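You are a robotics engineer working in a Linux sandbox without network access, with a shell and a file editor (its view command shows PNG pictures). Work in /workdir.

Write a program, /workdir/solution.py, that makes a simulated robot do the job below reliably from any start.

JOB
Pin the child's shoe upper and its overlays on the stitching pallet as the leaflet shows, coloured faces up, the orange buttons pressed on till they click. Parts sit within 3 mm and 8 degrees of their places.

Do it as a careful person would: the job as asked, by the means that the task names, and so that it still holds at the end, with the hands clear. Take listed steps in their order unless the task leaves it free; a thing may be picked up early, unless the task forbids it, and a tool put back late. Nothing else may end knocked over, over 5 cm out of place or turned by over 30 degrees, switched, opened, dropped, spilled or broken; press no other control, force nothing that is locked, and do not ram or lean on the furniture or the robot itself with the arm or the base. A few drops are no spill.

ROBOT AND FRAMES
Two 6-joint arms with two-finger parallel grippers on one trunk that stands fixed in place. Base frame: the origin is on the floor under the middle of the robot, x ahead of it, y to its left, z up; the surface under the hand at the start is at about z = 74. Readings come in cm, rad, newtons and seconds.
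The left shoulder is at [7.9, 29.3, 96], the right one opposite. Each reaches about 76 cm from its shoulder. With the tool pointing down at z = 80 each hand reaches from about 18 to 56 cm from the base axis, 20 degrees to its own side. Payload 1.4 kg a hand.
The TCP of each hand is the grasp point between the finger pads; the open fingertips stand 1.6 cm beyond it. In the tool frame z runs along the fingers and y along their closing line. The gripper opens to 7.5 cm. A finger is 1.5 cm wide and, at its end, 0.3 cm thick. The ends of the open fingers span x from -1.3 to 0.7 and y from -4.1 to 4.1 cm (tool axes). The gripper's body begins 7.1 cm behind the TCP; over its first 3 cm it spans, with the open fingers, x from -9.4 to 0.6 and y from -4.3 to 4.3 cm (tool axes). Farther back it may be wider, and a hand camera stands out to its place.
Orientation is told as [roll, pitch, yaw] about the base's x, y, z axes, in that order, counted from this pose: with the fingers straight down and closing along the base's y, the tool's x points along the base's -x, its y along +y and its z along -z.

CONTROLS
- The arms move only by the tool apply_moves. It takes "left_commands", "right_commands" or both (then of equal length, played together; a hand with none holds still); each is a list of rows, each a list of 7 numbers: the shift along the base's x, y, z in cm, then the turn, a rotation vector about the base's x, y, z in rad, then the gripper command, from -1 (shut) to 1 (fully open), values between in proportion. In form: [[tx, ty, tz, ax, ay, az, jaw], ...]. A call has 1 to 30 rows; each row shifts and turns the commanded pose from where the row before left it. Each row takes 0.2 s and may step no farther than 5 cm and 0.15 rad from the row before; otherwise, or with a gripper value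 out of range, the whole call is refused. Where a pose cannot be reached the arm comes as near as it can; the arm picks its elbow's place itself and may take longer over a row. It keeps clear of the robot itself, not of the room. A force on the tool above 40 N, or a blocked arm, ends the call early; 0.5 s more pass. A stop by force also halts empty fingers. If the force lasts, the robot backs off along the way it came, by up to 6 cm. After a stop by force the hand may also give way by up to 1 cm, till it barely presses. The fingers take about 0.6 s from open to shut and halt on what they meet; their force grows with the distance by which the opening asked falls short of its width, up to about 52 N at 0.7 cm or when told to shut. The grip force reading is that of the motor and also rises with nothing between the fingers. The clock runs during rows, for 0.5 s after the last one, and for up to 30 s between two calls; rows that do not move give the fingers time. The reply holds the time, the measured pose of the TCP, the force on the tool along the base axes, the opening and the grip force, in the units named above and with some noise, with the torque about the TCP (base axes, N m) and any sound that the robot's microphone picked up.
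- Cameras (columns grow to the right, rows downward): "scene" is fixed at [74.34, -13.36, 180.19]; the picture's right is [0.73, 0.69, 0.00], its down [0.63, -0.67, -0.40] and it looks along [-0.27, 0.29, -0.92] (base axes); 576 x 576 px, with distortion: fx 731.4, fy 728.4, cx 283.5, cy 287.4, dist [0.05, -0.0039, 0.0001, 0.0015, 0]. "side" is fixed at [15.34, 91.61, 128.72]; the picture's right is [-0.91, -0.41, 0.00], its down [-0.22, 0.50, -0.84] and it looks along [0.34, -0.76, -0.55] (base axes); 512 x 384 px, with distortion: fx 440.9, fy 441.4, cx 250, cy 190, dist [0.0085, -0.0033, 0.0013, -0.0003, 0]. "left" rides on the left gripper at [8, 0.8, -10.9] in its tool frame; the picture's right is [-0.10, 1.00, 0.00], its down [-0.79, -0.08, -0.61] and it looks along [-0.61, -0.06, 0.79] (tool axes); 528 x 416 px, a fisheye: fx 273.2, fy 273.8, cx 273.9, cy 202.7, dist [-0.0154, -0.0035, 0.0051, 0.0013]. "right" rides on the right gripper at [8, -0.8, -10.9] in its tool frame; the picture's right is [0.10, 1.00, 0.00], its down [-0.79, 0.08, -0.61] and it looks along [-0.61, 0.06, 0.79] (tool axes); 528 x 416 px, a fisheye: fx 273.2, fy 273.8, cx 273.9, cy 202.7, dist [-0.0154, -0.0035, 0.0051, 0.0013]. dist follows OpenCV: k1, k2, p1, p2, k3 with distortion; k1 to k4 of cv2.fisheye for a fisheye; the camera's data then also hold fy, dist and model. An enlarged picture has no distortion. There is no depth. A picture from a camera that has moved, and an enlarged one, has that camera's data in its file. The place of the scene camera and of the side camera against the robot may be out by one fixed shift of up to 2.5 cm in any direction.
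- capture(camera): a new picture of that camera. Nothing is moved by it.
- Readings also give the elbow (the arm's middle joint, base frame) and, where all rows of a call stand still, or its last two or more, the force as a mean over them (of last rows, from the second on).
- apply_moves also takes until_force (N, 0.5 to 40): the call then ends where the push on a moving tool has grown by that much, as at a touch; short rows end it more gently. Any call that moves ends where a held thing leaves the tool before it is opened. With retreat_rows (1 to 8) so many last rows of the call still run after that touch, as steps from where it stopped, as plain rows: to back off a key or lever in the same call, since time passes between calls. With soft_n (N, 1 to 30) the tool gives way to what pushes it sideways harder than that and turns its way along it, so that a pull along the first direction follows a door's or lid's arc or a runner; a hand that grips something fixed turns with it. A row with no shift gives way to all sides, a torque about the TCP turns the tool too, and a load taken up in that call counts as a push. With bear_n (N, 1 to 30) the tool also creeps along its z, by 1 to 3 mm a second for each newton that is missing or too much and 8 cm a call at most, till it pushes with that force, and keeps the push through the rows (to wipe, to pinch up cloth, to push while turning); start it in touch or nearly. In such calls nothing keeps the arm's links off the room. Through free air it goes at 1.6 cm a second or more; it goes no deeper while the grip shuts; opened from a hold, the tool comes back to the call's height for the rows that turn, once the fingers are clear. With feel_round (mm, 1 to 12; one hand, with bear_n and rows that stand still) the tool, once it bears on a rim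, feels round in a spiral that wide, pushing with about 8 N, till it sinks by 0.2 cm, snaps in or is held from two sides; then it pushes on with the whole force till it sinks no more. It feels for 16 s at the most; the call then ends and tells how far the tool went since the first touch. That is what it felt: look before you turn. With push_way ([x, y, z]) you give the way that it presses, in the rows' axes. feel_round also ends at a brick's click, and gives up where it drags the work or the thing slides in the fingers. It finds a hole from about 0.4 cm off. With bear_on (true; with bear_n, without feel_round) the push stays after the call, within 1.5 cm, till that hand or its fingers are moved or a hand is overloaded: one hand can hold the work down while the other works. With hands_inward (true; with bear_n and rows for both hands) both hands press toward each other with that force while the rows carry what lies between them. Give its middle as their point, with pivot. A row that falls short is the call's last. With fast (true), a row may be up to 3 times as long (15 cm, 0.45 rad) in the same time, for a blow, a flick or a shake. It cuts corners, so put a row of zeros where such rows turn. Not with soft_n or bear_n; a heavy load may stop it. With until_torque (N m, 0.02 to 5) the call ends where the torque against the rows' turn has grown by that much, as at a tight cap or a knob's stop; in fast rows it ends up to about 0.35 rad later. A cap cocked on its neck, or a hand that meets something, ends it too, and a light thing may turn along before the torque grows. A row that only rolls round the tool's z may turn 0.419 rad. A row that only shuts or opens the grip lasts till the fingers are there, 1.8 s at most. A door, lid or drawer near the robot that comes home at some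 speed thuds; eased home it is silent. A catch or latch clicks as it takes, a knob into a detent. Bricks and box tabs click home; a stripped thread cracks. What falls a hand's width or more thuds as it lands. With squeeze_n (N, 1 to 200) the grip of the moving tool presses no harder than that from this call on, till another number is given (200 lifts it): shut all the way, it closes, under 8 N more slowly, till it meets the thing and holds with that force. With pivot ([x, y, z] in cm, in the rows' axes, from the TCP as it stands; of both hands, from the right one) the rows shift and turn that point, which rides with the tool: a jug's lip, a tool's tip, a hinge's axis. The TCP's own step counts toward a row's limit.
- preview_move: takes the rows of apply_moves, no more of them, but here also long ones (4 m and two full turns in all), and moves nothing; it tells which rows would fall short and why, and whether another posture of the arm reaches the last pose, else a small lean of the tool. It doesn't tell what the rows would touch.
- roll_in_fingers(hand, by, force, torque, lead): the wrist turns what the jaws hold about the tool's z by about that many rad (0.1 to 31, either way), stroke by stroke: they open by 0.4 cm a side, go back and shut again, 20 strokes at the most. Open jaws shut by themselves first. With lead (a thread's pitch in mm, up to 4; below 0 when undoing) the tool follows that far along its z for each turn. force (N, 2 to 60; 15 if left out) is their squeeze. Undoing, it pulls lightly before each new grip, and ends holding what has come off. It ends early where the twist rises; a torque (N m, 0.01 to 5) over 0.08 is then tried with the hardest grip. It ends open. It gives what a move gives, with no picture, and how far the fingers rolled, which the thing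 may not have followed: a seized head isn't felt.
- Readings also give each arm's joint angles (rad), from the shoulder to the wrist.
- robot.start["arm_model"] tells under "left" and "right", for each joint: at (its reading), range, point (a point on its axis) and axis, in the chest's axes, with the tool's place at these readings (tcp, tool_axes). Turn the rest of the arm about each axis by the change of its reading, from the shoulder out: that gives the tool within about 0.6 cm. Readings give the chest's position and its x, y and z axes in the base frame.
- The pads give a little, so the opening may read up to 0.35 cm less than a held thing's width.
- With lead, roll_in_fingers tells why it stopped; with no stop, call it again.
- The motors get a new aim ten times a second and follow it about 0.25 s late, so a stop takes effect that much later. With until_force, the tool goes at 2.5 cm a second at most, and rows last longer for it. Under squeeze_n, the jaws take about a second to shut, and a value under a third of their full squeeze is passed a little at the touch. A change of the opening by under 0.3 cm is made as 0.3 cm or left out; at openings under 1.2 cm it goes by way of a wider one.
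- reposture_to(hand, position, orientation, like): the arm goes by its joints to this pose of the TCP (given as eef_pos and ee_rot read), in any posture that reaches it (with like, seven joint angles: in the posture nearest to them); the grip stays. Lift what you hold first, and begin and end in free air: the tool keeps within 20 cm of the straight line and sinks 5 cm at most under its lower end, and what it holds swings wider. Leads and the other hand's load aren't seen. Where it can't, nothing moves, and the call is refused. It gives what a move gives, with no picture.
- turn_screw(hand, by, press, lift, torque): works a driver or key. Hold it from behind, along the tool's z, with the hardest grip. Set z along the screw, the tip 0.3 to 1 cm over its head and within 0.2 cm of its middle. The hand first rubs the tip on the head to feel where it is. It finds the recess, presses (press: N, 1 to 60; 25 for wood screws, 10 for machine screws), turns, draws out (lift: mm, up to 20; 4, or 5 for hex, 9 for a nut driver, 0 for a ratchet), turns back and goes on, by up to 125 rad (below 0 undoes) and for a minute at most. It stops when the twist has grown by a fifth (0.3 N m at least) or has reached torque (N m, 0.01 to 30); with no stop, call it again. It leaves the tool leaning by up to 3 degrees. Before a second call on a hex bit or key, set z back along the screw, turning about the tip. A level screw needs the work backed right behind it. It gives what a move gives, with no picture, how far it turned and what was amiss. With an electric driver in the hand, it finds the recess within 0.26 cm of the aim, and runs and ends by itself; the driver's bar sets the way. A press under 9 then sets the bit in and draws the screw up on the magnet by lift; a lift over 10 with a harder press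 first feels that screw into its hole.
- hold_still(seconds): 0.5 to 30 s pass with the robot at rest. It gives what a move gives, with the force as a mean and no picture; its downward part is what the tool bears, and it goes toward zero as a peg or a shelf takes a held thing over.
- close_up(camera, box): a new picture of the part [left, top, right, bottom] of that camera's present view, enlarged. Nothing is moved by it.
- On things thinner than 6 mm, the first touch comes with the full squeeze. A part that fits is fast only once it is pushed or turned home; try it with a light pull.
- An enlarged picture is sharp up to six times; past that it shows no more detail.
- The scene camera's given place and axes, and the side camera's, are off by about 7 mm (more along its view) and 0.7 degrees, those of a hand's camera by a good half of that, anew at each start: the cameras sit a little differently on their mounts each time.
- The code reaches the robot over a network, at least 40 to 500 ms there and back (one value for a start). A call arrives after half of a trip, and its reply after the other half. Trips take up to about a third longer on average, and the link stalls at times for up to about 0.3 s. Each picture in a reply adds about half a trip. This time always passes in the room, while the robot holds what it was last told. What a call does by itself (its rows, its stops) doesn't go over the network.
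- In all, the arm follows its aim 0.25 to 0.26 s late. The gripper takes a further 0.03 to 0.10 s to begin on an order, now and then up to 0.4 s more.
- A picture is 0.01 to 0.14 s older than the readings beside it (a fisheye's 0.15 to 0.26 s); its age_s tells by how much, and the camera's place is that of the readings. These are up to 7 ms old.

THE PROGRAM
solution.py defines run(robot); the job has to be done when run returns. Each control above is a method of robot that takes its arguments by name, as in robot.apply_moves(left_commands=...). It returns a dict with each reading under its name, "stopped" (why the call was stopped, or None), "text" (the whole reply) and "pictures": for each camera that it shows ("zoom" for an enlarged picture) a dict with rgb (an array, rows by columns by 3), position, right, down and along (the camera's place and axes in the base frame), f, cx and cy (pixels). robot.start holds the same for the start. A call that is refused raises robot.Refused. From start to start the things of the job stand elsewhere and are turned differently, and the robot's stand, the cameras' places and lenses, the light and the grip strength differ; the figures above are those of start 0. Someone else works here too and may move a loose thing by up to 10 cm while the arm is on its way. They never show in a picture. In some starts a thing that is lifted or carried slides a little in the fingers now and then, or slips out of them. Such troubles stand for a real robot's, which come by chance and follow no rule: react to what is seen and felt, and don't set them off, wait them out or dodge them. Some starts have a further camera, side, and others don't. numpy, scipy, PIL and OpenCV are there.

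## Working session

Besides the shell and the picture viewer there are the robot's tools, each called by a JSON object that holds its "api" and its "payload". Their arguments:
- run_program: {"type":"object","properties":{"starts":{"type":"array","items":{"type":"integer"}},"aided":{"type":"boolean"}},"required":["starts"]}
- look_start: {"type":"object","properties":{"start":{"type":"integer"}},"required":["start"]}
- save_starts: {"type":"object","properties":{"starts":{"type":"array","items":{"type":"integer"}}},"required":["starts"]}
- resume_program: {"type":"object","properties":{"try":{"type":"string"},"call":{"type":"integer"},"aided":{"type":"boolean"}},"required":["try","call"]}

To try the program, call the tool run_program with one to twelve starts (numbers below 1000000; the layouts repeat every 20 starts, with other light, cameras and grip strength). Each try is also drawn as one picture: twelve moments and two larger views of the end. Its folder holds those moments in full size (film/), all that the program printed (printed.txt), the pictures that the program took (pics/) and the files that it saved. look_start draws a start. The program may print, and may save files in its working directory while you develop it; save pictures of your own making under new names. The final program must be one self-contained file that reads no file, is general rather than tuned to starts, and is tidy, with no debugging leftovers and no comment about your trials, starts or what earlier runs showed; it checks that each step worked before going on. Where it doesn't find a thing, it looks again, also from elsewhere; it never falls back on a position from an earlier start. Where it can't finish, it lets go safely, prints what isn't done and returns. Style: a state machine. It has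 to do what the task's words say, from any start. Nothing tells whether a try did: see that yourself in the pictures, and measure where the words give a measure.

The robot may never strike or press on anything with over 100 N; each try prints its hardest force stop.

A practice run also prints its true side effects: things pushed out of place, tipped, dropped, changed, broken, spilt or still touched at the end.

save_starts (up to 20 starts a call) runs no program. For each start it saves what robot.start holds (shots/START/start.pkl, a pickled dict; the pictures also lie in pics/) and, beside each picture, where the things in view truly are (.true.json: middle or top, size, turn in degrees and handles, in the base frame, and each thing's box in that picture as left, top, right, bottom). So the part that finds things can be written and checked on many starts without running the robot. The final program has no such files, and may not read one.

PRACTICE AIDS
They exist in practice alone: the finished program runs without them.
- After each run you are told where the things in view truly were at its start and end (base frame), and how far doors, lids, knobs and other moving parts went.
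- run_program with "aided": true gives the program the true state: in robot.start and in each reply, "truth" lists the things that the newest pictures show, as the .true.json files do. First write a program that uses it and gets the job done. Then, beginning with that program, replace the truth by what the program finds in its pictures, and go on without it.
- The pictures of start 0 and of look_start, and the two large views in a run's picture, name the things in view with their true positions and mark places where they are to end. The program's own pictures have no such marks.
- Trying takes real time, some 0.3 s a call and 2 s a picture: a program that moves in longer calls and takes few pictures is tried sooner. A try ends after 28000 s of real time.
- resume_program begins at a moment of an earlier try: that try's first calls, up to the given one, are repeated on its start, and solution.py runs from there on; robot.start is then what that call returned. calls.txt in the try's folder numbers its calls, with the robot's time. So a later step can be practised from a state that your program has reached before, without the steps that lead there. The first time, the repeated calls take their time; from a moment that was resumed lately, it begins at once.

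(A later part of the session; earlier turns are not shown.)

```bash
cd /workdir; ls -R runs/002_start0 | head -80; cat runs/002_start0/calls.txt; cat runs/002_start0/printed.txt | head -5
```

```text
runs/002_start0:
calls.txt
film
film.png
pics
printed.txt
solution.py

runs/002_start0/film:
00_0s.png
01_0s.png
02_0s.png
03_0s.png
04_0s.png
05_0s.png
06_3s.png
07_3s.png
08_3s.png
09_3s.png
10_3s.png
11_3s.png

runs/002_start0/pics:
000_left.json
000_left.png
000_right.json
000_right.png
000_scene.json
000_scene.png
000_side.json
000_side.png
001_zoom.json
001_zoom.png
002_zoom.json
002_zoom.png
003_zoom.json
003_zoom.png
004_zoom.json
004_zoom.png
005_zoom.json
005_zoom.png
006_zoom.json
006_zoom.png
007_zoom.json
007_zoom.png
008_zoom.json
008_zoom.png
009_zoom.json
009_zoom.png
010_zoom.json
010_zoom.png
011_zoom.json
011_zoom.png
012_zoom.json
012_zoom.png
013_zoom.json
013_zoom.png
1 0.2 s close_up
2 0.5 s close_up
3 0.8 s close_up
4 1.1 s close_up
5 1.3 s close_up
6 1.5 s close_up
7 1.8 s close_up
8 2.0 s close_up
9 2.2 s close_up
10 2.5 s close_up
11 2.7 s close_up
12 3.0 s close_up
13 3.2 s close_up
dict_keys(['stopped', 'text', 't', 'left_eef_pos', 'left_ee_rot', 'left_force', 'left_torque', 'left_finger_gap', 'left_finger_force', 'left_joint angles', 'left_elbow', 'right_eef_pos', 'right_ee_rot', 'right_force', 'right_torque', 'right_finger_gap', 'right_finger_force', 'right_joint angles', 'right_elbow', 'chest position', 'chest axes', 'pictures', 'arm_model'])
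['Refused', 'start']
{'position': array([ 15.34,  91.61, 128.72]), 'right': array([-0.9127, -0.4087,  0.    ]), 'down': array([-0.2244,  0.5012, -0.8357]), 'along': array([ 0.3415, -0.7627, -0.5492]), 'f': 892.1, 'cx': 534.4, 'cy': 262.8, 'age_s': 0.072, 'rgb': (384, 512, 3)} 2.02 times; it has an f, cx and cy of its own
{'position': array([ 15.34,  91.61, 128.72]), 'right': array([-0.9127, -0.4087,  0.    ]), 'down': array([-0.2244,  0.5012, -0.8357]), 'along': array([ 0.3415, -0.7627, -0.5492]), 'f': 1614.9, 'cx': 967.4, 'cy': 384.2, 'age_s': 0.075, 'rgb': (384, 512, 3)} 3.66 times; it has an f, cx and cy of its own
{'position': array([ 15.34,  91.61, 128.72]), 'right': array([-0.9127, -0.4087,  0.    ]), 'down': array([-0.2244,  0.5012, -0.8357]), 'along': array([ 0.3415, -0.7627, -0.5492]), 'f': 1693.6, 'cx': 678.1, 'cy': 460.6, 'age_s': 0.109, 'rgb': (384, 512, 3)} 3.84 times; it has an f, cx and cy of its own
```

```bash
cd /workdir; mkdir -p tools; cat > tools/mont.py <<'E'
import sys,cv2,numpy as np
def mont(files,out,cols=2,scale=1.0,label=True):
    ims=[cv2.imread(f) if isinstance(f,str) else f for f in files]
    ims=[cv2.resize(i,None,fx=scale,fy=scale,interpolation=cv2.INTER_CUBIC if scale>1 else cv2.INTER_AREA) for i in ims]
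    h=max(i.shape[0] for i in ims);w=max(i.shape[1] for i in ims)
    rows=(len(ims)+cols-1)//cols
    M=np.zeros((rows*h,cols*w,3),np.uint8)
    for k,i in enumerate(ims):
        r,c=divmod(k,cols);M[r*h:r*h+i.shape[0],c*w:c*w+i.shape[1]]=i
        if label and isinstance(files[k],str): cv2.putText(M,'/'.join(files[k].split('/')[-3:]).replace('/pics','').replace('.png',''),(c*w+3,r*h+12),0,0.4,(0,255,255),1)
    cv2.imwrite(out,M)
if __name__=='__main__':
    mont(sys.argv[4:],sys.argv[1],int(sys.argv[2]),float(sys.argv[3]))
E
P=runs/002_start0/pics; python3 tools/mont.py /tmp/a.png 2 1.5 $P/002_zoom.png $P/003_zoom.png $P/004_zoom.png $P/005_zoom.png;  python3 tools/mont.py /tmp/b.png 2 1.3 $P/001_zoom.png $P/006_zoom.png $P/007_zoom.png $P/008_zoom.png; python3 tools/mont.py /tmp/c.png 2 1.2 $P/009_zoom.png $P/010_zoom.png $P/011_zoom.png $P/012_zoom.png
```

```text
(no output)
```

View /tmp/a.png

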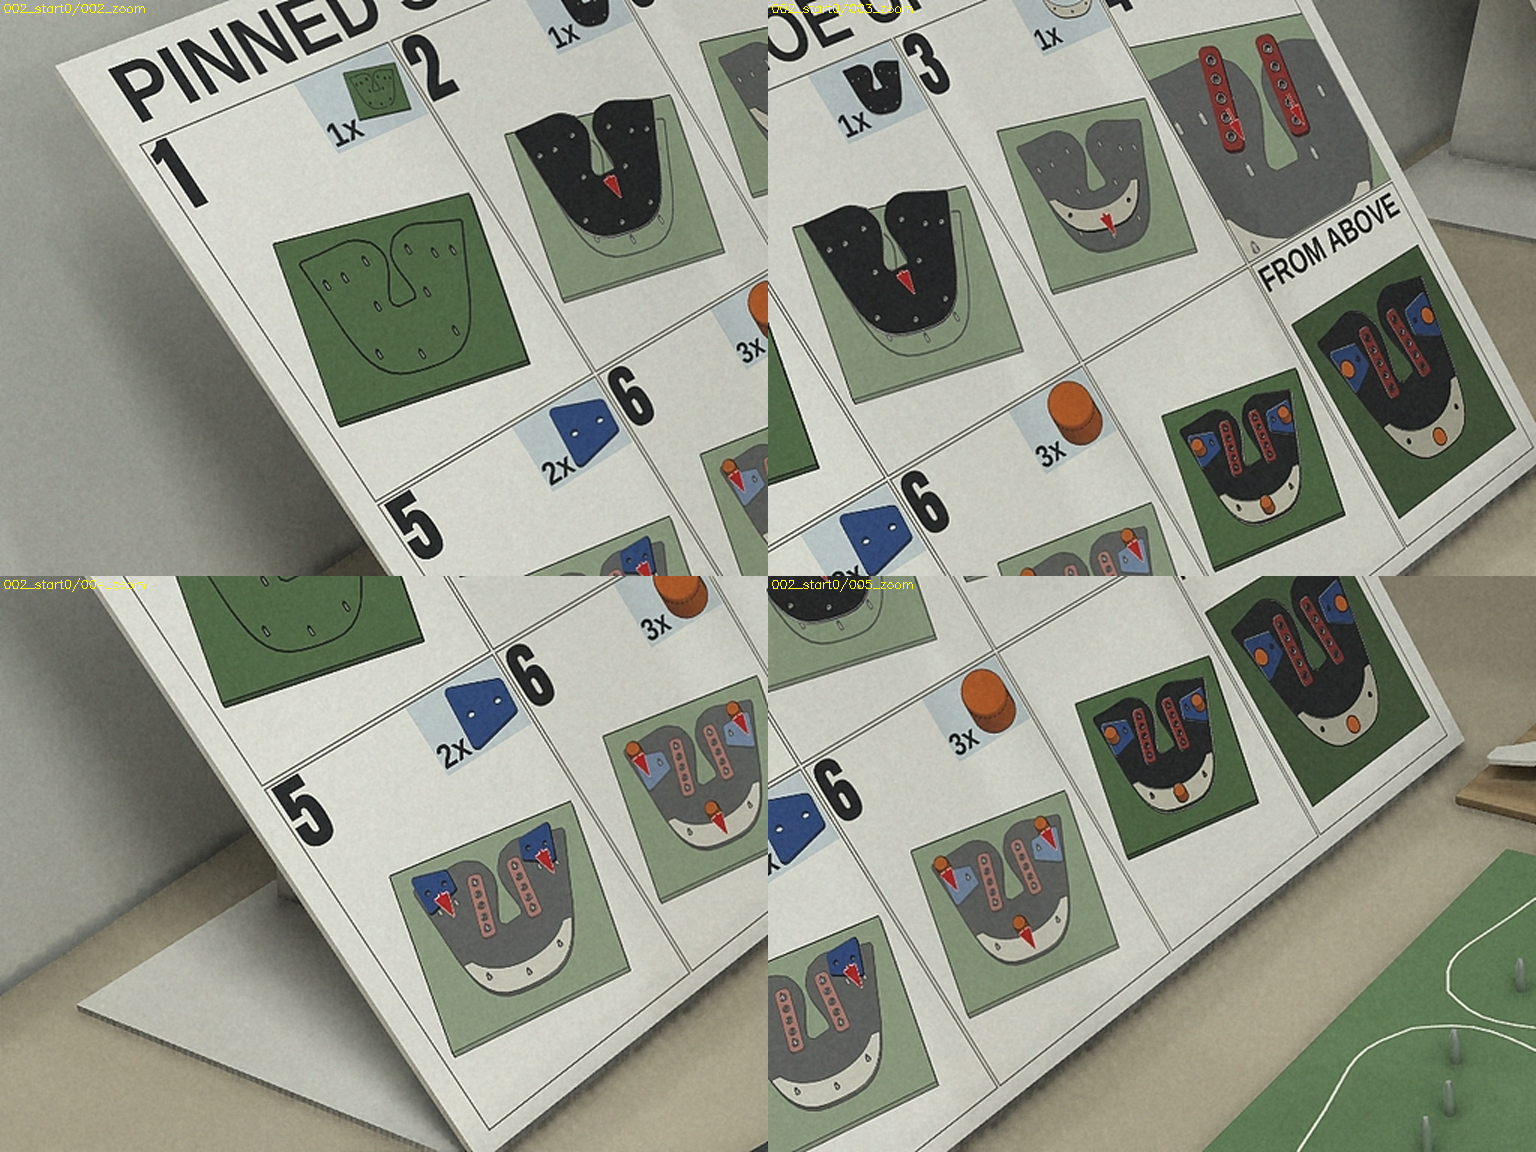

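View /tmp/b.png

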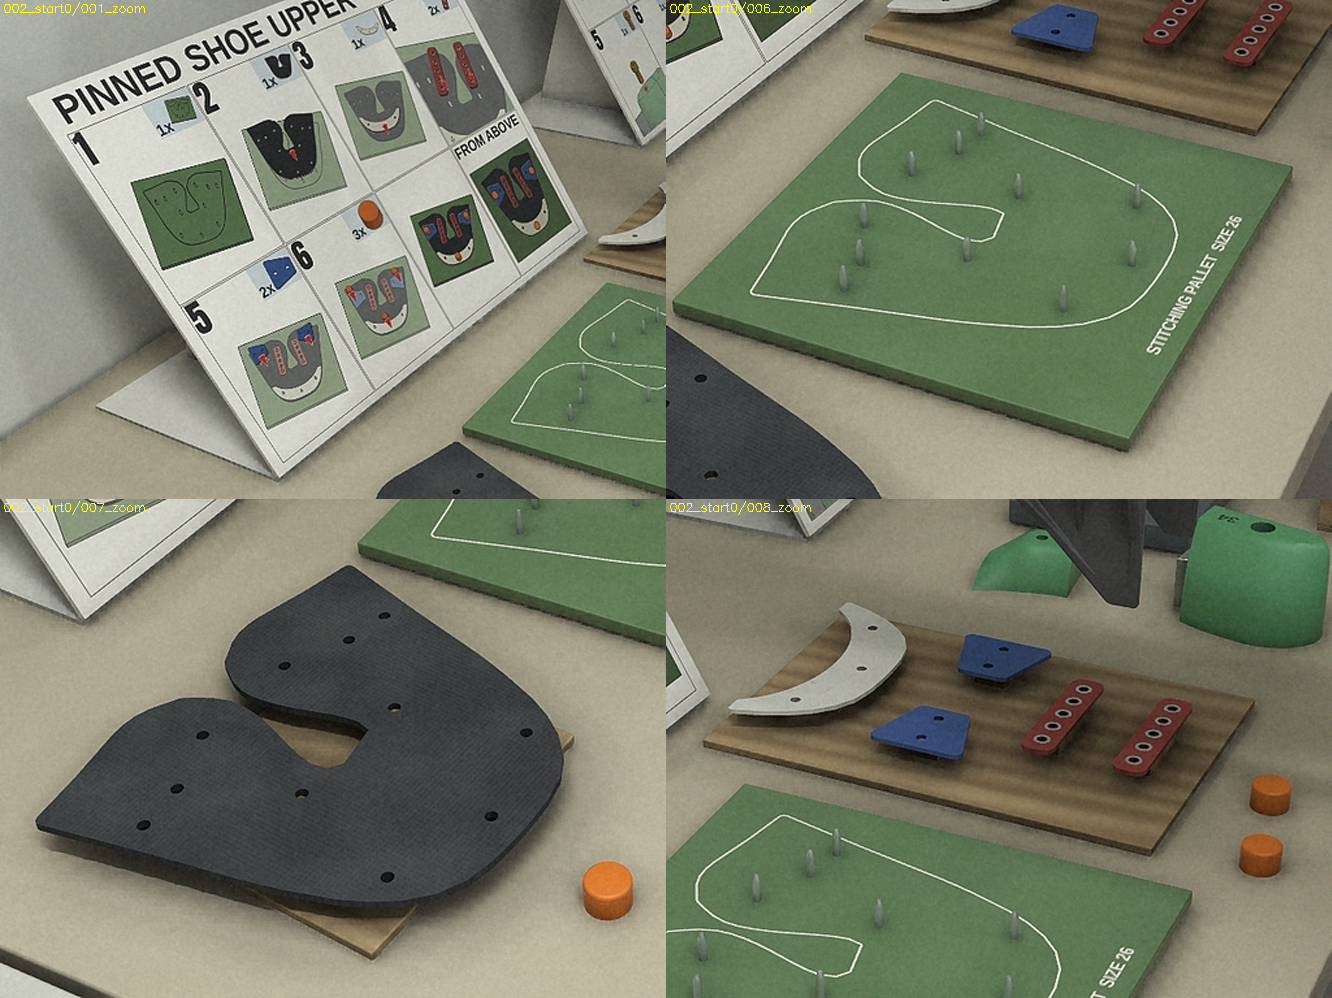

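View /tmp/c.png

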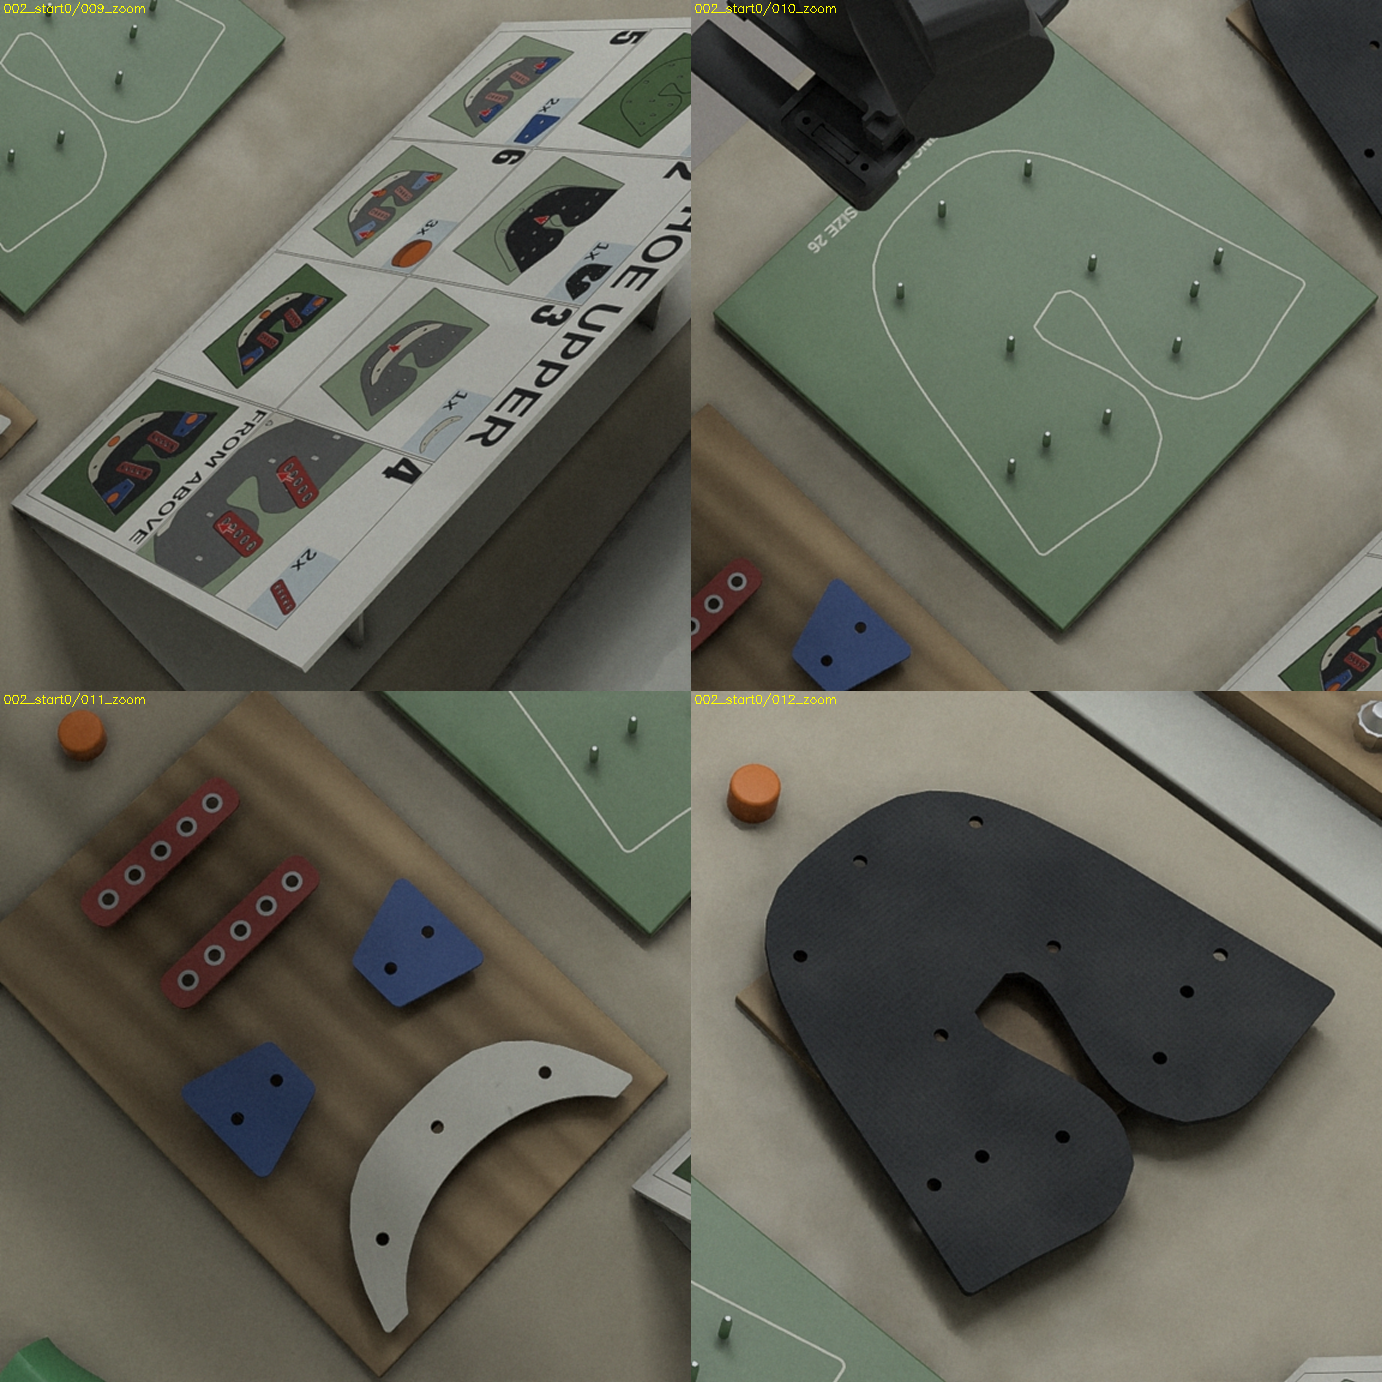

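```bash
cd /workdir; python3 tools/mont.py /tmp/a.png 4 0.8 $(for i in 0 1 2 3 4 5 6 7 8 9 10 11; do echo shots/$i/pics/000_scene.png; done); python3 tools/mont.py /tmp/b.png 4 0.8 $(for i in 12 13 14 15 16 17 18 19; do echo shots/$i/pics/000_scene.png; done)
```

```text
(no output)
```

View /tmp/a.png

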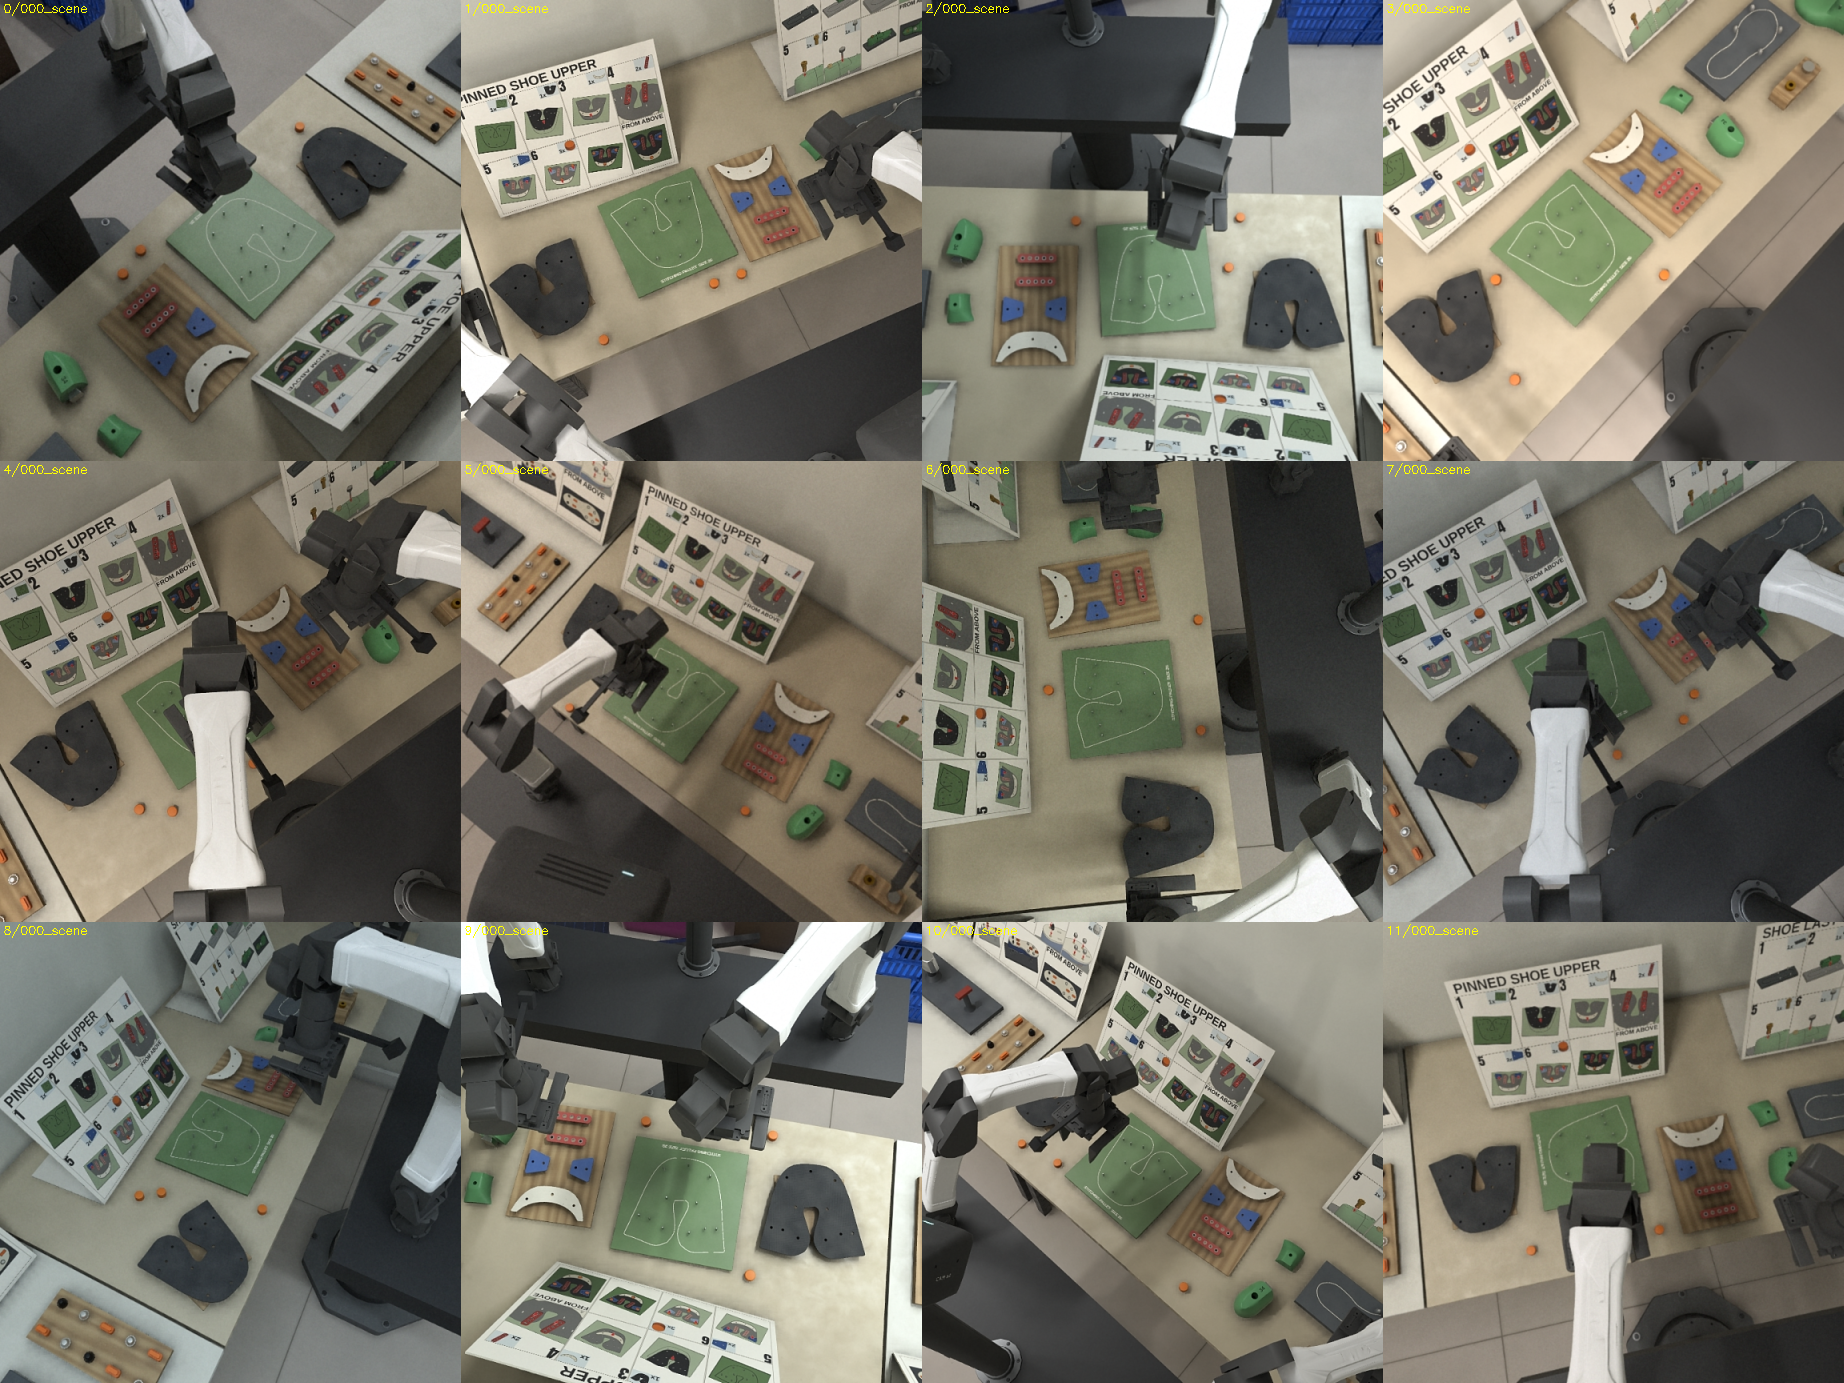

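View /tmp/b.png

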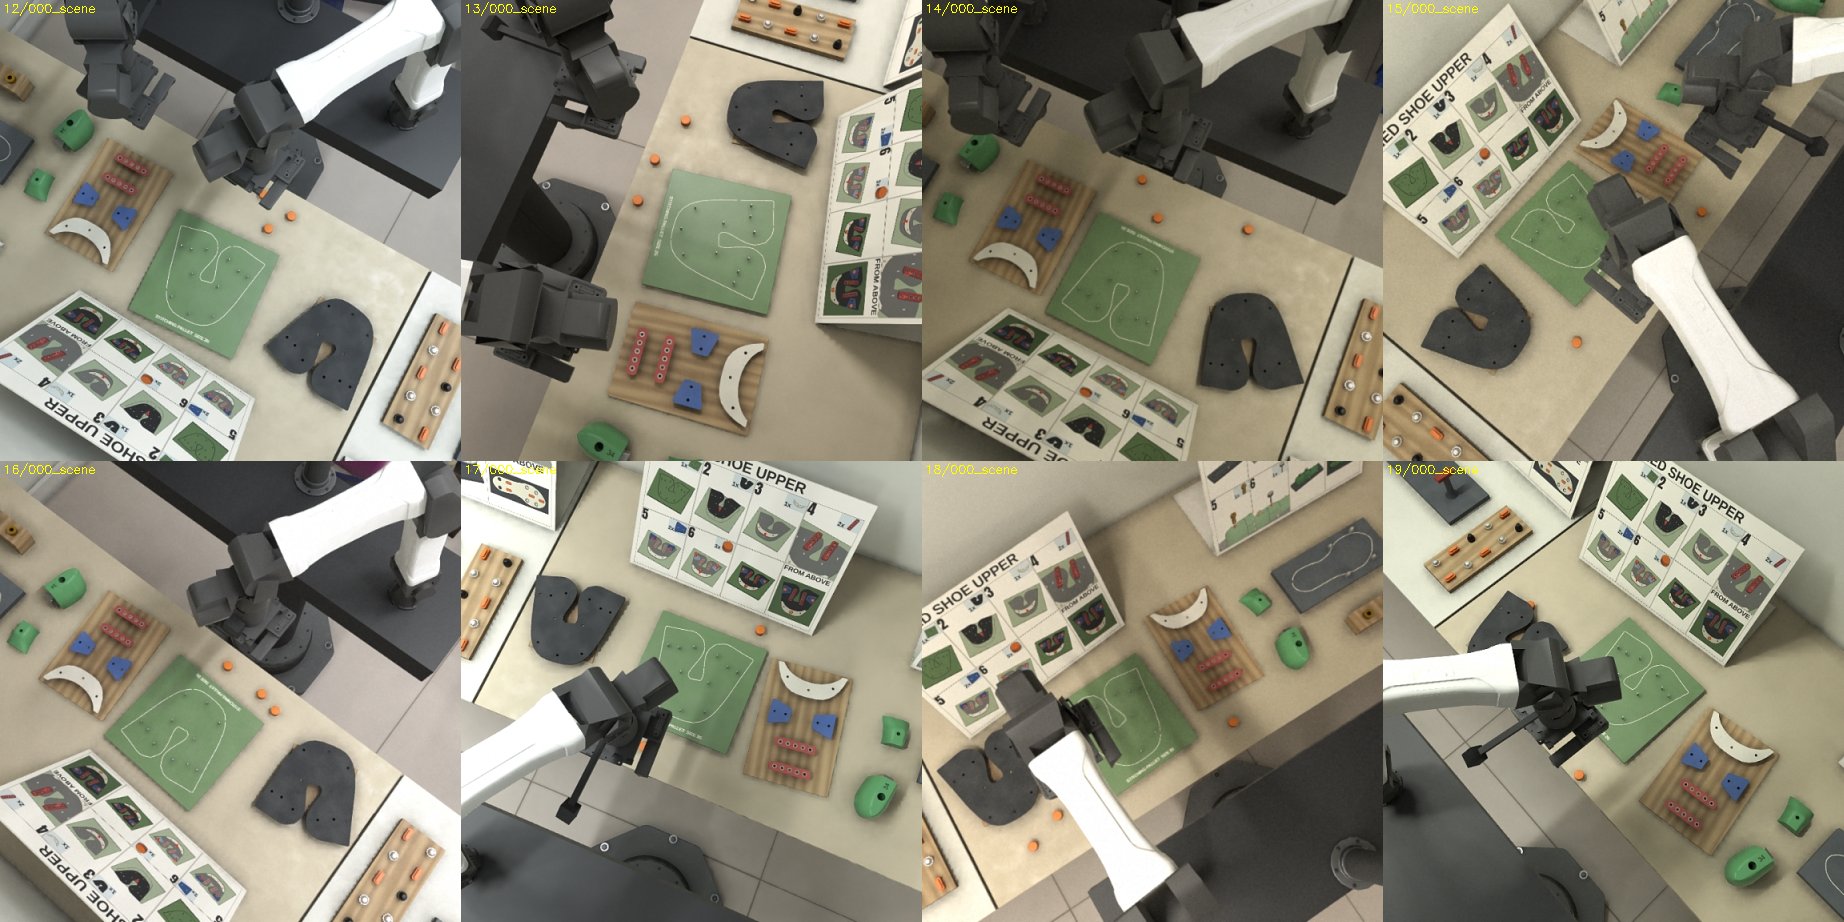

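View /workdir/runs/002_start0/film.png

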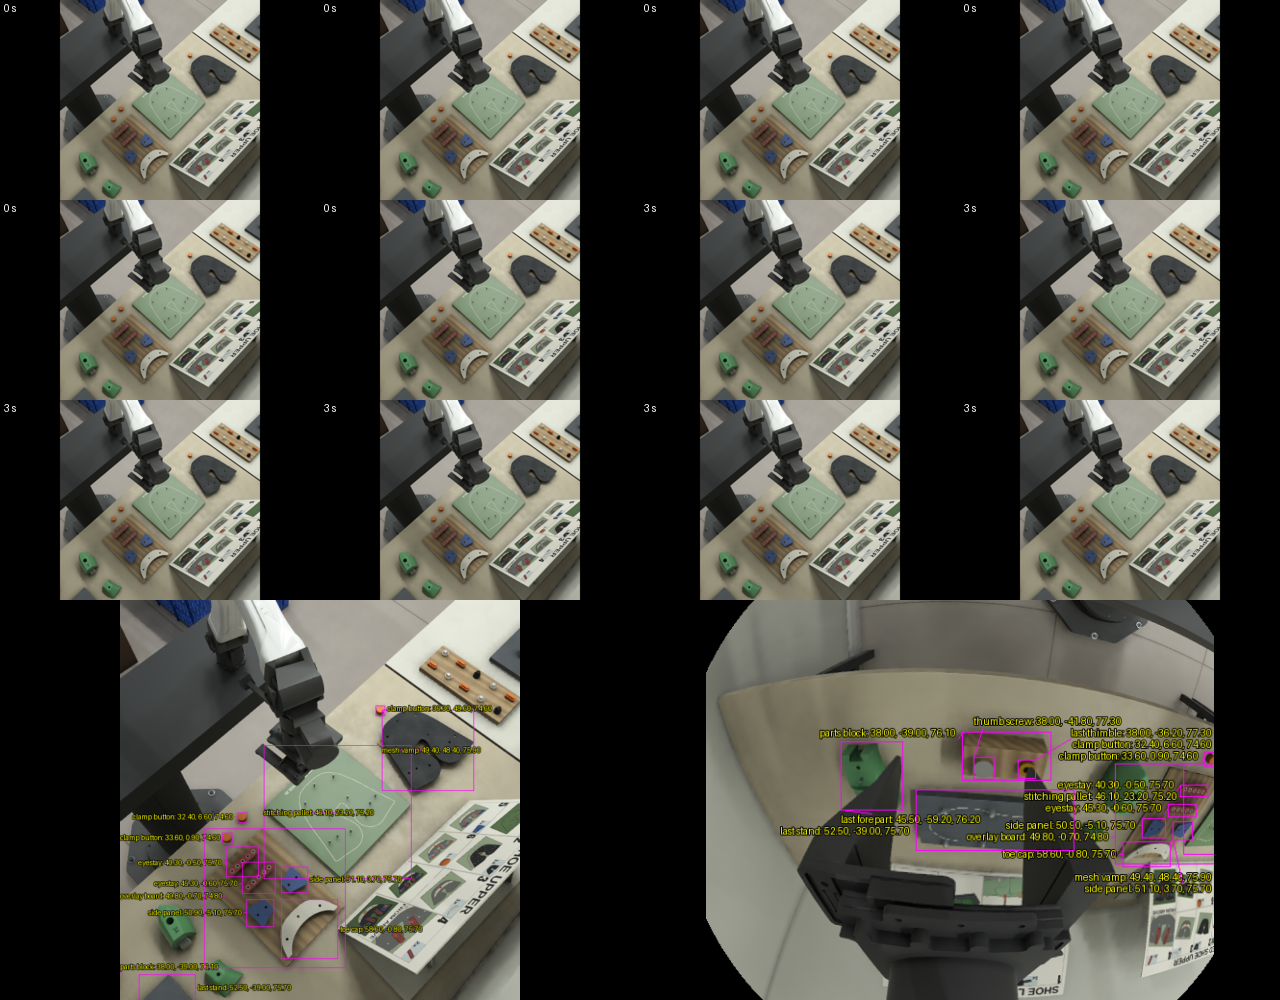

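```bash
cd /workdir; mkdir -p src
cat > solution.py <<'E'
import numpy as np, time, pickle, os
from scipy.spatial.transform import Rotation as Rot
def run(robot):
    print(os.getcwd())
    print(robot.start.get('truth'))
    def mv(rows, **k):
        t=time.time()
        r=robot.apply_moves(left_commands=[list(map(float,x)) for x in rows],**k)
        print('wall %.2f'%(time.time()-t),r['t'],r['left_eef_pos'],r['left_ee_rot'],r['left_force'],r['left_finger_gap'],r['stopped'],list(r['pictures']))
        return r
    r=mv([[1,0,-1.2,0,0,0,1]]*10)
    print(r['text']); print(r.keys())
    for i in range(2):
        r=mv([[0,0,0,0,0,0,1]])
    for i in range(8):
        r=mv([[0,0.1,0,0,0,0,1]])
    for i in range(8):
        r=mv([[0,-0.1,0,0,0,0,1]])
    t=time.time()
    r=robot.hold_still(seconds=0.5); print(time.time()-t, r['text'])
    t=time.time()
    r=robot.capture(camera='left'); print(time.time()-t, r['text'], r.keys())
    for box in ([130,100,420,330],[200,130,350,248],[230,150,318,220]):
        t=time.time()
        r=robot.close_up(camera="left",box=box)
        print(time.time()-t,{k:(v if k!='rgb' else v.shape) for k,v in r['pictures']['zoom'].items()}, r['text'])
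    r=robot.preview_move(left_commands=[[20,0,0,0,0,0,1]]); print(r)
E
```

```text
(no output)
```

{"api": "run_program", "payload": {"starts": [0], "aided": true}}

```text
start 0: the program ran to its end; ended at 20 s after 25 calls; force stops 0; side effects: none; picture: runs/003_start0/film.png
truly, at the start (base frame, cm): stitching pallet middle [46.1, 23.2, 75.2], turned -90.0 degrees; mesh vamp middle [49.4, 48.4, 75.9], turned -96.0 degrees; toe cap middle [58.6, -0.8, 75.7], turned -91.0 degrees; eyestay middle [45.3, -0.6, 75.7], turned -1.0 degrees; side panel middle [51.1, 3.7, 75.7], turned 89.0 degrees; eyestay middle [40.3, -0.5, 75.7], turned -1.0 degrees; side panel middle [50.9, -5.1, 75.7], turned -91.0 degrees; clamp button middle [36.3, 49.6, 74.6], turned 86.0 degrees; clamp button middle [33.6, 0.9, 74.6], turned -170.0 degrees; clamp button middle [32.4, 6.6, 74.6], turned -66.0 degrees; thumb screw middle [38.0, -41.8, 77.3], turned -90.0 degrees; last thimble middle [38.0, -36.2, 77.3], turned -90.0 degrees; parts block middle [38.0, -39.0, 76.1], turned -90.0 degrees; last forepart middle [45.5, -59.2, 76.2], turned -86.0 degrees; overlay board middle [49.8, -0.7, 74.8], turned -91.0 degrees; last stand middle [52.5, -39.0, 75.7], turned -180.0 degrees
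truly, at the end (base frame, cm): stitching pallet middle [46.1, 23.2, 75.2], turned -90.0 degrees; mesh vamp middle [49.4, 48.4, 75.9], turned -96.0 degrees; toe cap middle [58.6, -0.8, 75.7], turned -91.0 degrees; eyestay middle [45.3, -0.6, 75.7], turned -1.0 degrees; side panel middle [51.1, 3.7, 75.7], turned 89.0 degrees; eyestay middle [40.3, -0.5, 75.7], turned -1.0 degrees; side panel middle [50.9, -5.1, 75.7], turned -91.0 degrees; clamp button middle [36.3, 49.6, 74.6], turned 86.0 degrees; clamp button middle [33.6, 0.9, 74.6], turned -170.0 degrees; clamp button middle [32.4, 6.6, 74.6], turned -66.0 degrees; thumb screw middle [38.0, -41.8, 77.3], turned -90.0 degrees; last thimble middle [38.0, -36.2, 77.3], turned -90.0 degrees; overlay board middle [49.8, -0.7, 74.8], turned -91.0 degrees; parts block middle [38.0, -39.0, 76.1], turned -90.0 degrees; leaflet middle [75.2, 23.5, 87.3], turned -93.0 degrees; last forepart middle [45.5, -59.2, 76.2], turned -86.0 degrees
': 'left hand would fall short: row 1 (row 1: joint 4 at its end (1 is at the shoulder); short by 12.6 cm and 0.0 rad; no clear posture reaches the last pose from here)', 'left hand would fall short': 'row 1 (row 1: joint 4 at its end (1 is at the shoulder); short by 12.6 cm and 0.0 rad; no clear posture reaches the last pose from here)', 'truth': [{'name': 'stitching pallet', 'centre': [46.1, 23.2, 75.2], 'size': [23.6, 23.6, 2.4], 'yaw': -90.0, 'tilt': 0, 'foot_top_z': [74.0, 76.4]}, {'name': 'mesh vamp', 'centre': [49.4, 48.4, 75.9], 'size': [19.6, 18.5, 0.4], 'yaw': -96.0, 'tilt': 0, 'foot_top_z': [75.7, 76.1]}, {'name': 'toe cap', 'centre': [58.6, -0.8, 75.7], 'size': [14.2, 5.9, 0.2], 'yaw': -91.0, 'tilt': 0, 'foot_top_z': [75.6, 75.8]}, {'name': 'eyestay', 'centre': [45.3, -0.6, 75.7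], 'size': [1.8, 8.2, 0.2], 'yaw': -1.0, 'tilt': 0, 'foot_top_z': [75.6, 75.8]}, {'name': 'side panel', 'centre': [51.1, 3.7, 75.7], 'size': [4.2, 5.1, 0.2], 'yaw': 89.0, 'tilt': 0, 'foot_top_z': [75.6, 75.8]}, {'name': 'eyestay', 'centre': [40.3, -0.5, 75.7], 'size': [1.8, 8.2, 0.2], 'yaw': -1.0, 'tilt': 0, 'foot_top_z': [75.6, 75.8]}, {'name': 'side panel', 'centre': [50.9, -5.1, 75.7], 'size': [4.2, 5.1, 0.2], 'yaw': -91.0, 'tilt': 0, 'foot_top_z': [75.6, 75.8]}, {'name': 'clamp button', 'centre': [36.3, 49.6, 74.6], 'size': [2.0, 2.0, 1.3], 'yaw': 86.0, 'tilt': 0, 'foot_top_z': [74.0, 75.3]}, {'name': 'clamp button', 'centre': [33.6, 0.9, 74.6], 'size': [2.0, 2.0, 1.3], 'yaw': -170.0, 'tilt': 0, 'foot_top_z': [74.0, 75.3]}, {'name': 'clamp button', 'centre': [32.4, 6.6, 74.6], 'size': [2.0, 2.0, 1.3], 'yaw': -66.0, 'tilt': 0, 'foot_top_z': [74.0, 75.3]}, {'name': 'thumb screw', 'centre': [38.0, -41.8, 77.3], 'size': [2.6, 2.6, 5.0], 'yaw': -90.0, 'tilt': 0, 'foot_top_z': [74.8, 79.8]}, {'name': 'last thimble', 'centre': [38.0, -36.2, 77.3], 'size': [2.1, 2.0, 3.5], 'yaw': -90.0, 'tilt': 0, 'foot_top_z': [75.6, 79.1]}, {'name': 'overlay board', 'centre': [49.8, -0.7, 74.8], 'size': [17.0, 25.0, 1.6], 'yaw': -91.0, 'tilt': 0, 'foot_top_z': [74.0, 75.6]}, {'name': 'parts block', 'centre': [38.0, -39.0, 76.1], 'size': [11.0, 4.4, 4.2], 'yaw': -90.0, 'tilt': 0, 'foot_top_z': [74.0, 78.2]}, {'name': 'leaflet', 'centre': [75.2, 23.5, 87.3], 'size': [42.0, 19.3, 26.5], 'yaw': -93.0, 'tilt': 0, 'foot_top_z': [74.0, 100.5]}, {'name': 'last forepart', 'centre': [45.5, -59.2, 76.2], 'size': [8.3, 14.0, 4.3], 'yaw': -86.0, 'tilt': 0, 'foot_top_z': [74.0, 78.3]}], 'pictures': {}}
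```

```bash
cd /workdir; R=$(ls -d runs/* | tail -1); cat $R/printed.txt | cut -c1-700; ls $R/pics | wc -l
```

```text
/workdir/runs/003_start0
[{'name': 'stitching pallet', 'centre': [46.1, 23.2, 75.2], 'size': [23.6, 23.6, 2.4], 'yaw': -90.0, 'tilt': 0, 'foot_top_z': [74.0, 76.4]}, {'name': 'mesh vamp', 'centre': [49.4, 48.4, 75.9], 'size': [19.6, 18.5, 0.4], 'yaw': -96.0, 'tilt': 0, 'foot_top_z': [75.7, 76.1]}, {'name': 'toe cap', 'centre': [58.6, -0.8, 75.7], 'size': [14.2, 5.9, 0.2], 'yaw': -91.0, 'tilt': 0, 'foot_top_z': [75.6, 75.8]}, {'name': 'eyestay', 'centre': [45.3, -0.6, 75.7], 'size': [1.8, 8.2, 0.2], 'yaw': -1.0, 'tilt': 0, 'foot_top_z': [75.6, 75.8]}, {'name': 'side panel', 'centre': [51.1, 3.7, 75.7], 'size': [4.2, 5.1, 0.2], 'yaw': 89.0, 'tilt': 0, 'foot_top_z': [75.6, 75.8]}, {'name': 'eyestay', 'centre': [40.3, -
wall 2.32 2.7 [45.15, 17.91, 83.77] [0.005, -0.005, 0.003] [-5.3, 0.6, 0.2] 7.49 None []
t: 2.7
left_eef_pos: [45.15, 17.91, 83.77]
left_ee_rot: [0.005, -0.005, 0.003]
left_force: [-5.3, 0.6, 0.2]
left_torque: [-0.02, 0.06, 0.02]
left_finger_gap: 7.49
left_finger_force: 0.0
left_joint angles: [0.272, 0.792, 0.0, 1.288, 1.058, 1.578, 0.276]
left_elbow: [25.99, 24.39, 114.49]
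right_eef_pos: [28.44, -42.81, 95.49]
right_ee_rot: [-0.01, -0.004, -0.003]
right_force: [-0.9, 0.8, 0.6]
right_torque: [0.01, -0.01, -0.05]
right_finger_gap: 7.49
right_finger_force: 0.1
right_joint angles: [-0.442, 0.094, 0.0, 1.826, 1.215, 1.58, -0.438]
right_elbow: [10.08, -31.89, 122.32]
left joints allow a turn about the tool's z of: [2.443, -1.745]
chest position: [0.01, -0.01, 95.99]
chest axes: [[1.0, 0.0, 0.0], [0.0, 1.0, 0.0], [0.0, 0.0, 1.0]]
dict_keys(['stopped', 'text', 't', 'left_eef_pos', 'left_ee_rot', 'left_force', 'left_torque', 'left_finger_gap', 'left_finger_force', 'left_joint angles', 'left_elbow', 'right_eef_pos', 'right_ee_rot', 'right_force', 'right_torque', 'right_finger_gap', 'right_finger_force', 'right_joint angles', 'right_elbow', "left joints allow a turn about the tool's z of", 'chest position', 'chest axes', 'truth', 'pictures'])
wall 0.88 3.5 [45.15, 17.93, 83.78] [0.005, -0.005, 0.003] [-3.1, -0.5, 0.8] 7.49 None []
wall 0.90 4.4 [45.16, 17.93, 83.78] [0.005, -0.005, 0.003] [-1.5, 0.0, 0.3] 7.49 None []
wall 0.94 5.3 [45.22, 18.1, 83.77] [0.005, -0.005, 0.003] [-6.8, 1.2, 0.1] 7.49 None []
wall 1.46 6.1 [45.28, 18.14, 83.77] [0.005, -0.007, 0.004] [-1.3, 0.9, -0.4] 7.49 None []
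wall 0.87 6.9 [45.3, 18.23, 83.78] [0.005, -0.007, 0.004] [-1.5, -0.3, 0.1] 7.49 None []
wall 0.86 7.8 [45.33, 18.32, 83.8] [0.005, -0.009, 0.004] [1.2, -1.1, 0.6] 7.49 None []
wall 0.92 8.7 [45.3, 18.42, 83.68] [0.005, -0.007, 0.004] [-4.9, 1.4, 1.8] 7.49 None []
wall 0.85 9.5 [45.34, 18.46, 83.72] [0.005, -0.009, 0.004] [6.7, -2.3, 1.1] 7.49 None []
wall 0.76 10.4 [45.26, 18.55, 83.62] [0.007, -0.005, 0.003] [0.4, -0.2, 0.0] 7.49 None []
wall 1.29 11.2 [45.29, 18.66, 83.62] [0.007, -0.005, 0.003] [0.9, -0.7, 0.4] 7.49 None []
wall 0.80 12.1 [45.28, 18.66, 83.61] [0.007, -0.005, 0.003] [0.5, -1.4, -0.2] 7.49 None []
wall 0.82 13.0 [45.31, 18.65, 83.63] [0.005, -0.007, 0.003] [6.0, -1.4, 0.9] 7.49 None []
wall 0.82 13.9 [45.25, 18.57, 83.62] [0.007, -0.003, 0.002] [1.0, 0.1, 0.6] 7.49 None []
wall 0.90 14.7 [45.26, 18.53, 83.63] [0.007, -0.005, 0.002] [-1.3, 1.2, -0.5] 7.49 None []
wall 0.94 15.6 [45.26, 18.43, 83.66] [0.005, -0.007, 0.002] [-1.4, 0.2, -0.1] 7.49 None []
wall 1.61 16.4 [45.26, 18.34, 83.67] [0.005, -0.006, 0.001] [-5.1, 1.5, -0.4] 7.49 None []
wall 0.91 17.3 [45.3, 18.21, 83.69] [0.005, -0.009, 0.002] [-4.6, 0.7, -1.1] 7.49 None []
wall 0.96 18.1 [45.32, 18.16, 83.7] [0.005, -0.009, 0.002] [-1.8, 1.3, -0.4] 7.49 None []
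1.0442984104156494 t: 19.3
left_eef_pos: [45.33, 18.16, 83.7]
left_ee_rot: [0.005, -0.009, 0.002]
left_force: [-2.1, 1.1, 0.0]
left_mean force: [-2.23, 0.66, -0.09]
left_torque: [0.02, 0.01, -0.03]
left_finger_gap: 7.49
left_finger_force: 0.1
left_joint angles: [0.267, 0.792, 0.0, 1.29, 1.052, 1.578, 0.267]
left_elbow: [26.1, 24.51, 114.51]
right_eef_pos: [28.44, -42.81, 95.49]
right_ee_rot: [-0.01, -0.004, -0.003]
right_force: [-0.6, 0.7, 0.4]
right_mean force: [0.0, 0.12, -0.09]
right_torque: [0.02, -0.03, -0.02]
right_finger_gap: 7.49
right_finger_force: 0.1
right_joint angles: [-0.442, 0.094, 0.0, 1.826, 1.215, 1.58, -0.438]
right_elbow: [10.08, -31.89, 122.32]
chest position: [0.01, -0.01, 95.99]
chest axes: [[1.0, 0.0, 0.0], [0.0, 1.0, 0.0], [0.0, 0.0, 1.0]]
1.9874050617218018 taken dict_keys(['stopped', 'text', 'taken', 'truth', 'pictures'])
1.9018373489379883 {'position': array([37.15, 18.89, 94.53]), 'right': array([0.0964, 0.9953, 0.0061]), 'down': array([ 0.7809, -0.0794,  0.6196]), 'along': array([ 0.6172, -0.055 , -0.7849]), 'f': 407.3, 'cx': 261.2, 'cy': 238.2, 'age_s': 0.243, 'rgb': (528, 528, 3)} 1.49 times; it has an f, cx and cy of its own
1.8019683361053467 {'position': array([37.15, 18.89, 94.53]), 'right': array([0.0964, 0.9953, 0.0061]), 'down': array([ 0.7809, -0.0794,  0.6196]), 'along': array([ 0.6172, -0.055 , -0.7849]), 'f': 912.5, 'cx': 259.8, 'cy': 313.1, 'age_s': 0.26, 'rgb': (528, 528, 3)} 3.34 times; it has an f, cx and cy of its own
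1.8614025115966797 {'position': array([37.15, 18.89, 94.53]), 'right': array([0.0964, 0.9953, 0.006 ]), 'down': array([ 0.7809, -0.0794,  0.6196]), 'along': array([ 0.6172, -0.0551, -0.7849]), 'f': 1602.9, 'cx': 263.0, 'cy': 370.2, 'age_s': 0.256, 'rgb': (528, 528, 3)} 5.87 times; it has an f, cx and cy of its own
{'stopped': None, 'text': 'left hand would fall short: row 1 (row 1: joint 4 at its end (1 is at the shoulder); short by 12.6 cm and 0.0 rad; no clear posture reaches the last pose from here)', 'left hand would fall short': 'row 1 (row 1: joint 4 at its end (1 is at the shoulder); short by 12.6 cm and 0.0 rad; no clear posture reaches the last pose from here)', 'truth': [{'name': 'stitching pallet', 'centre': [46.1, 23.2, 75.2], 'size': [23.6, 23.6, 2.4], 'yaw': -90.0, 'tilt': 0, 'foot_top_z': [74.0, 76.4]}, {'name': 'mesh vamp', 'centre': [49.4, 48.4, 75.9], 'size': [19.6, 18.5, 0.4], 'yaw': -96.0, 'tilt': 0, 'foot_top_z': [75.7, 76.1]}, {'name': 'toe cap', 'centre': [58.6, -0.8, 75.7], 'si
16
```

```bash
cd /workdir; P=runs/003_start0/pics; ls $P; python3 tools/mont.py /tmp/a.png 2 1.4 $P/*_left.png $P/*zoom.png | true; python3 tools/mont.py /tmp/a.png 2 1.4 $(ls $P/*_left.png | tail -1) $P/*zoom.png
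```

```text
000_left.json
000_left.png
000_right.json
000_right.png
000_scene.json
000_scene.png
000_side.json
000_side.png
024_left.json
024_left.png
025_zoom.json
025_zoom.png
026_zoom.json
026_zoom.png
027_zoom.json
027_zoom.png
```

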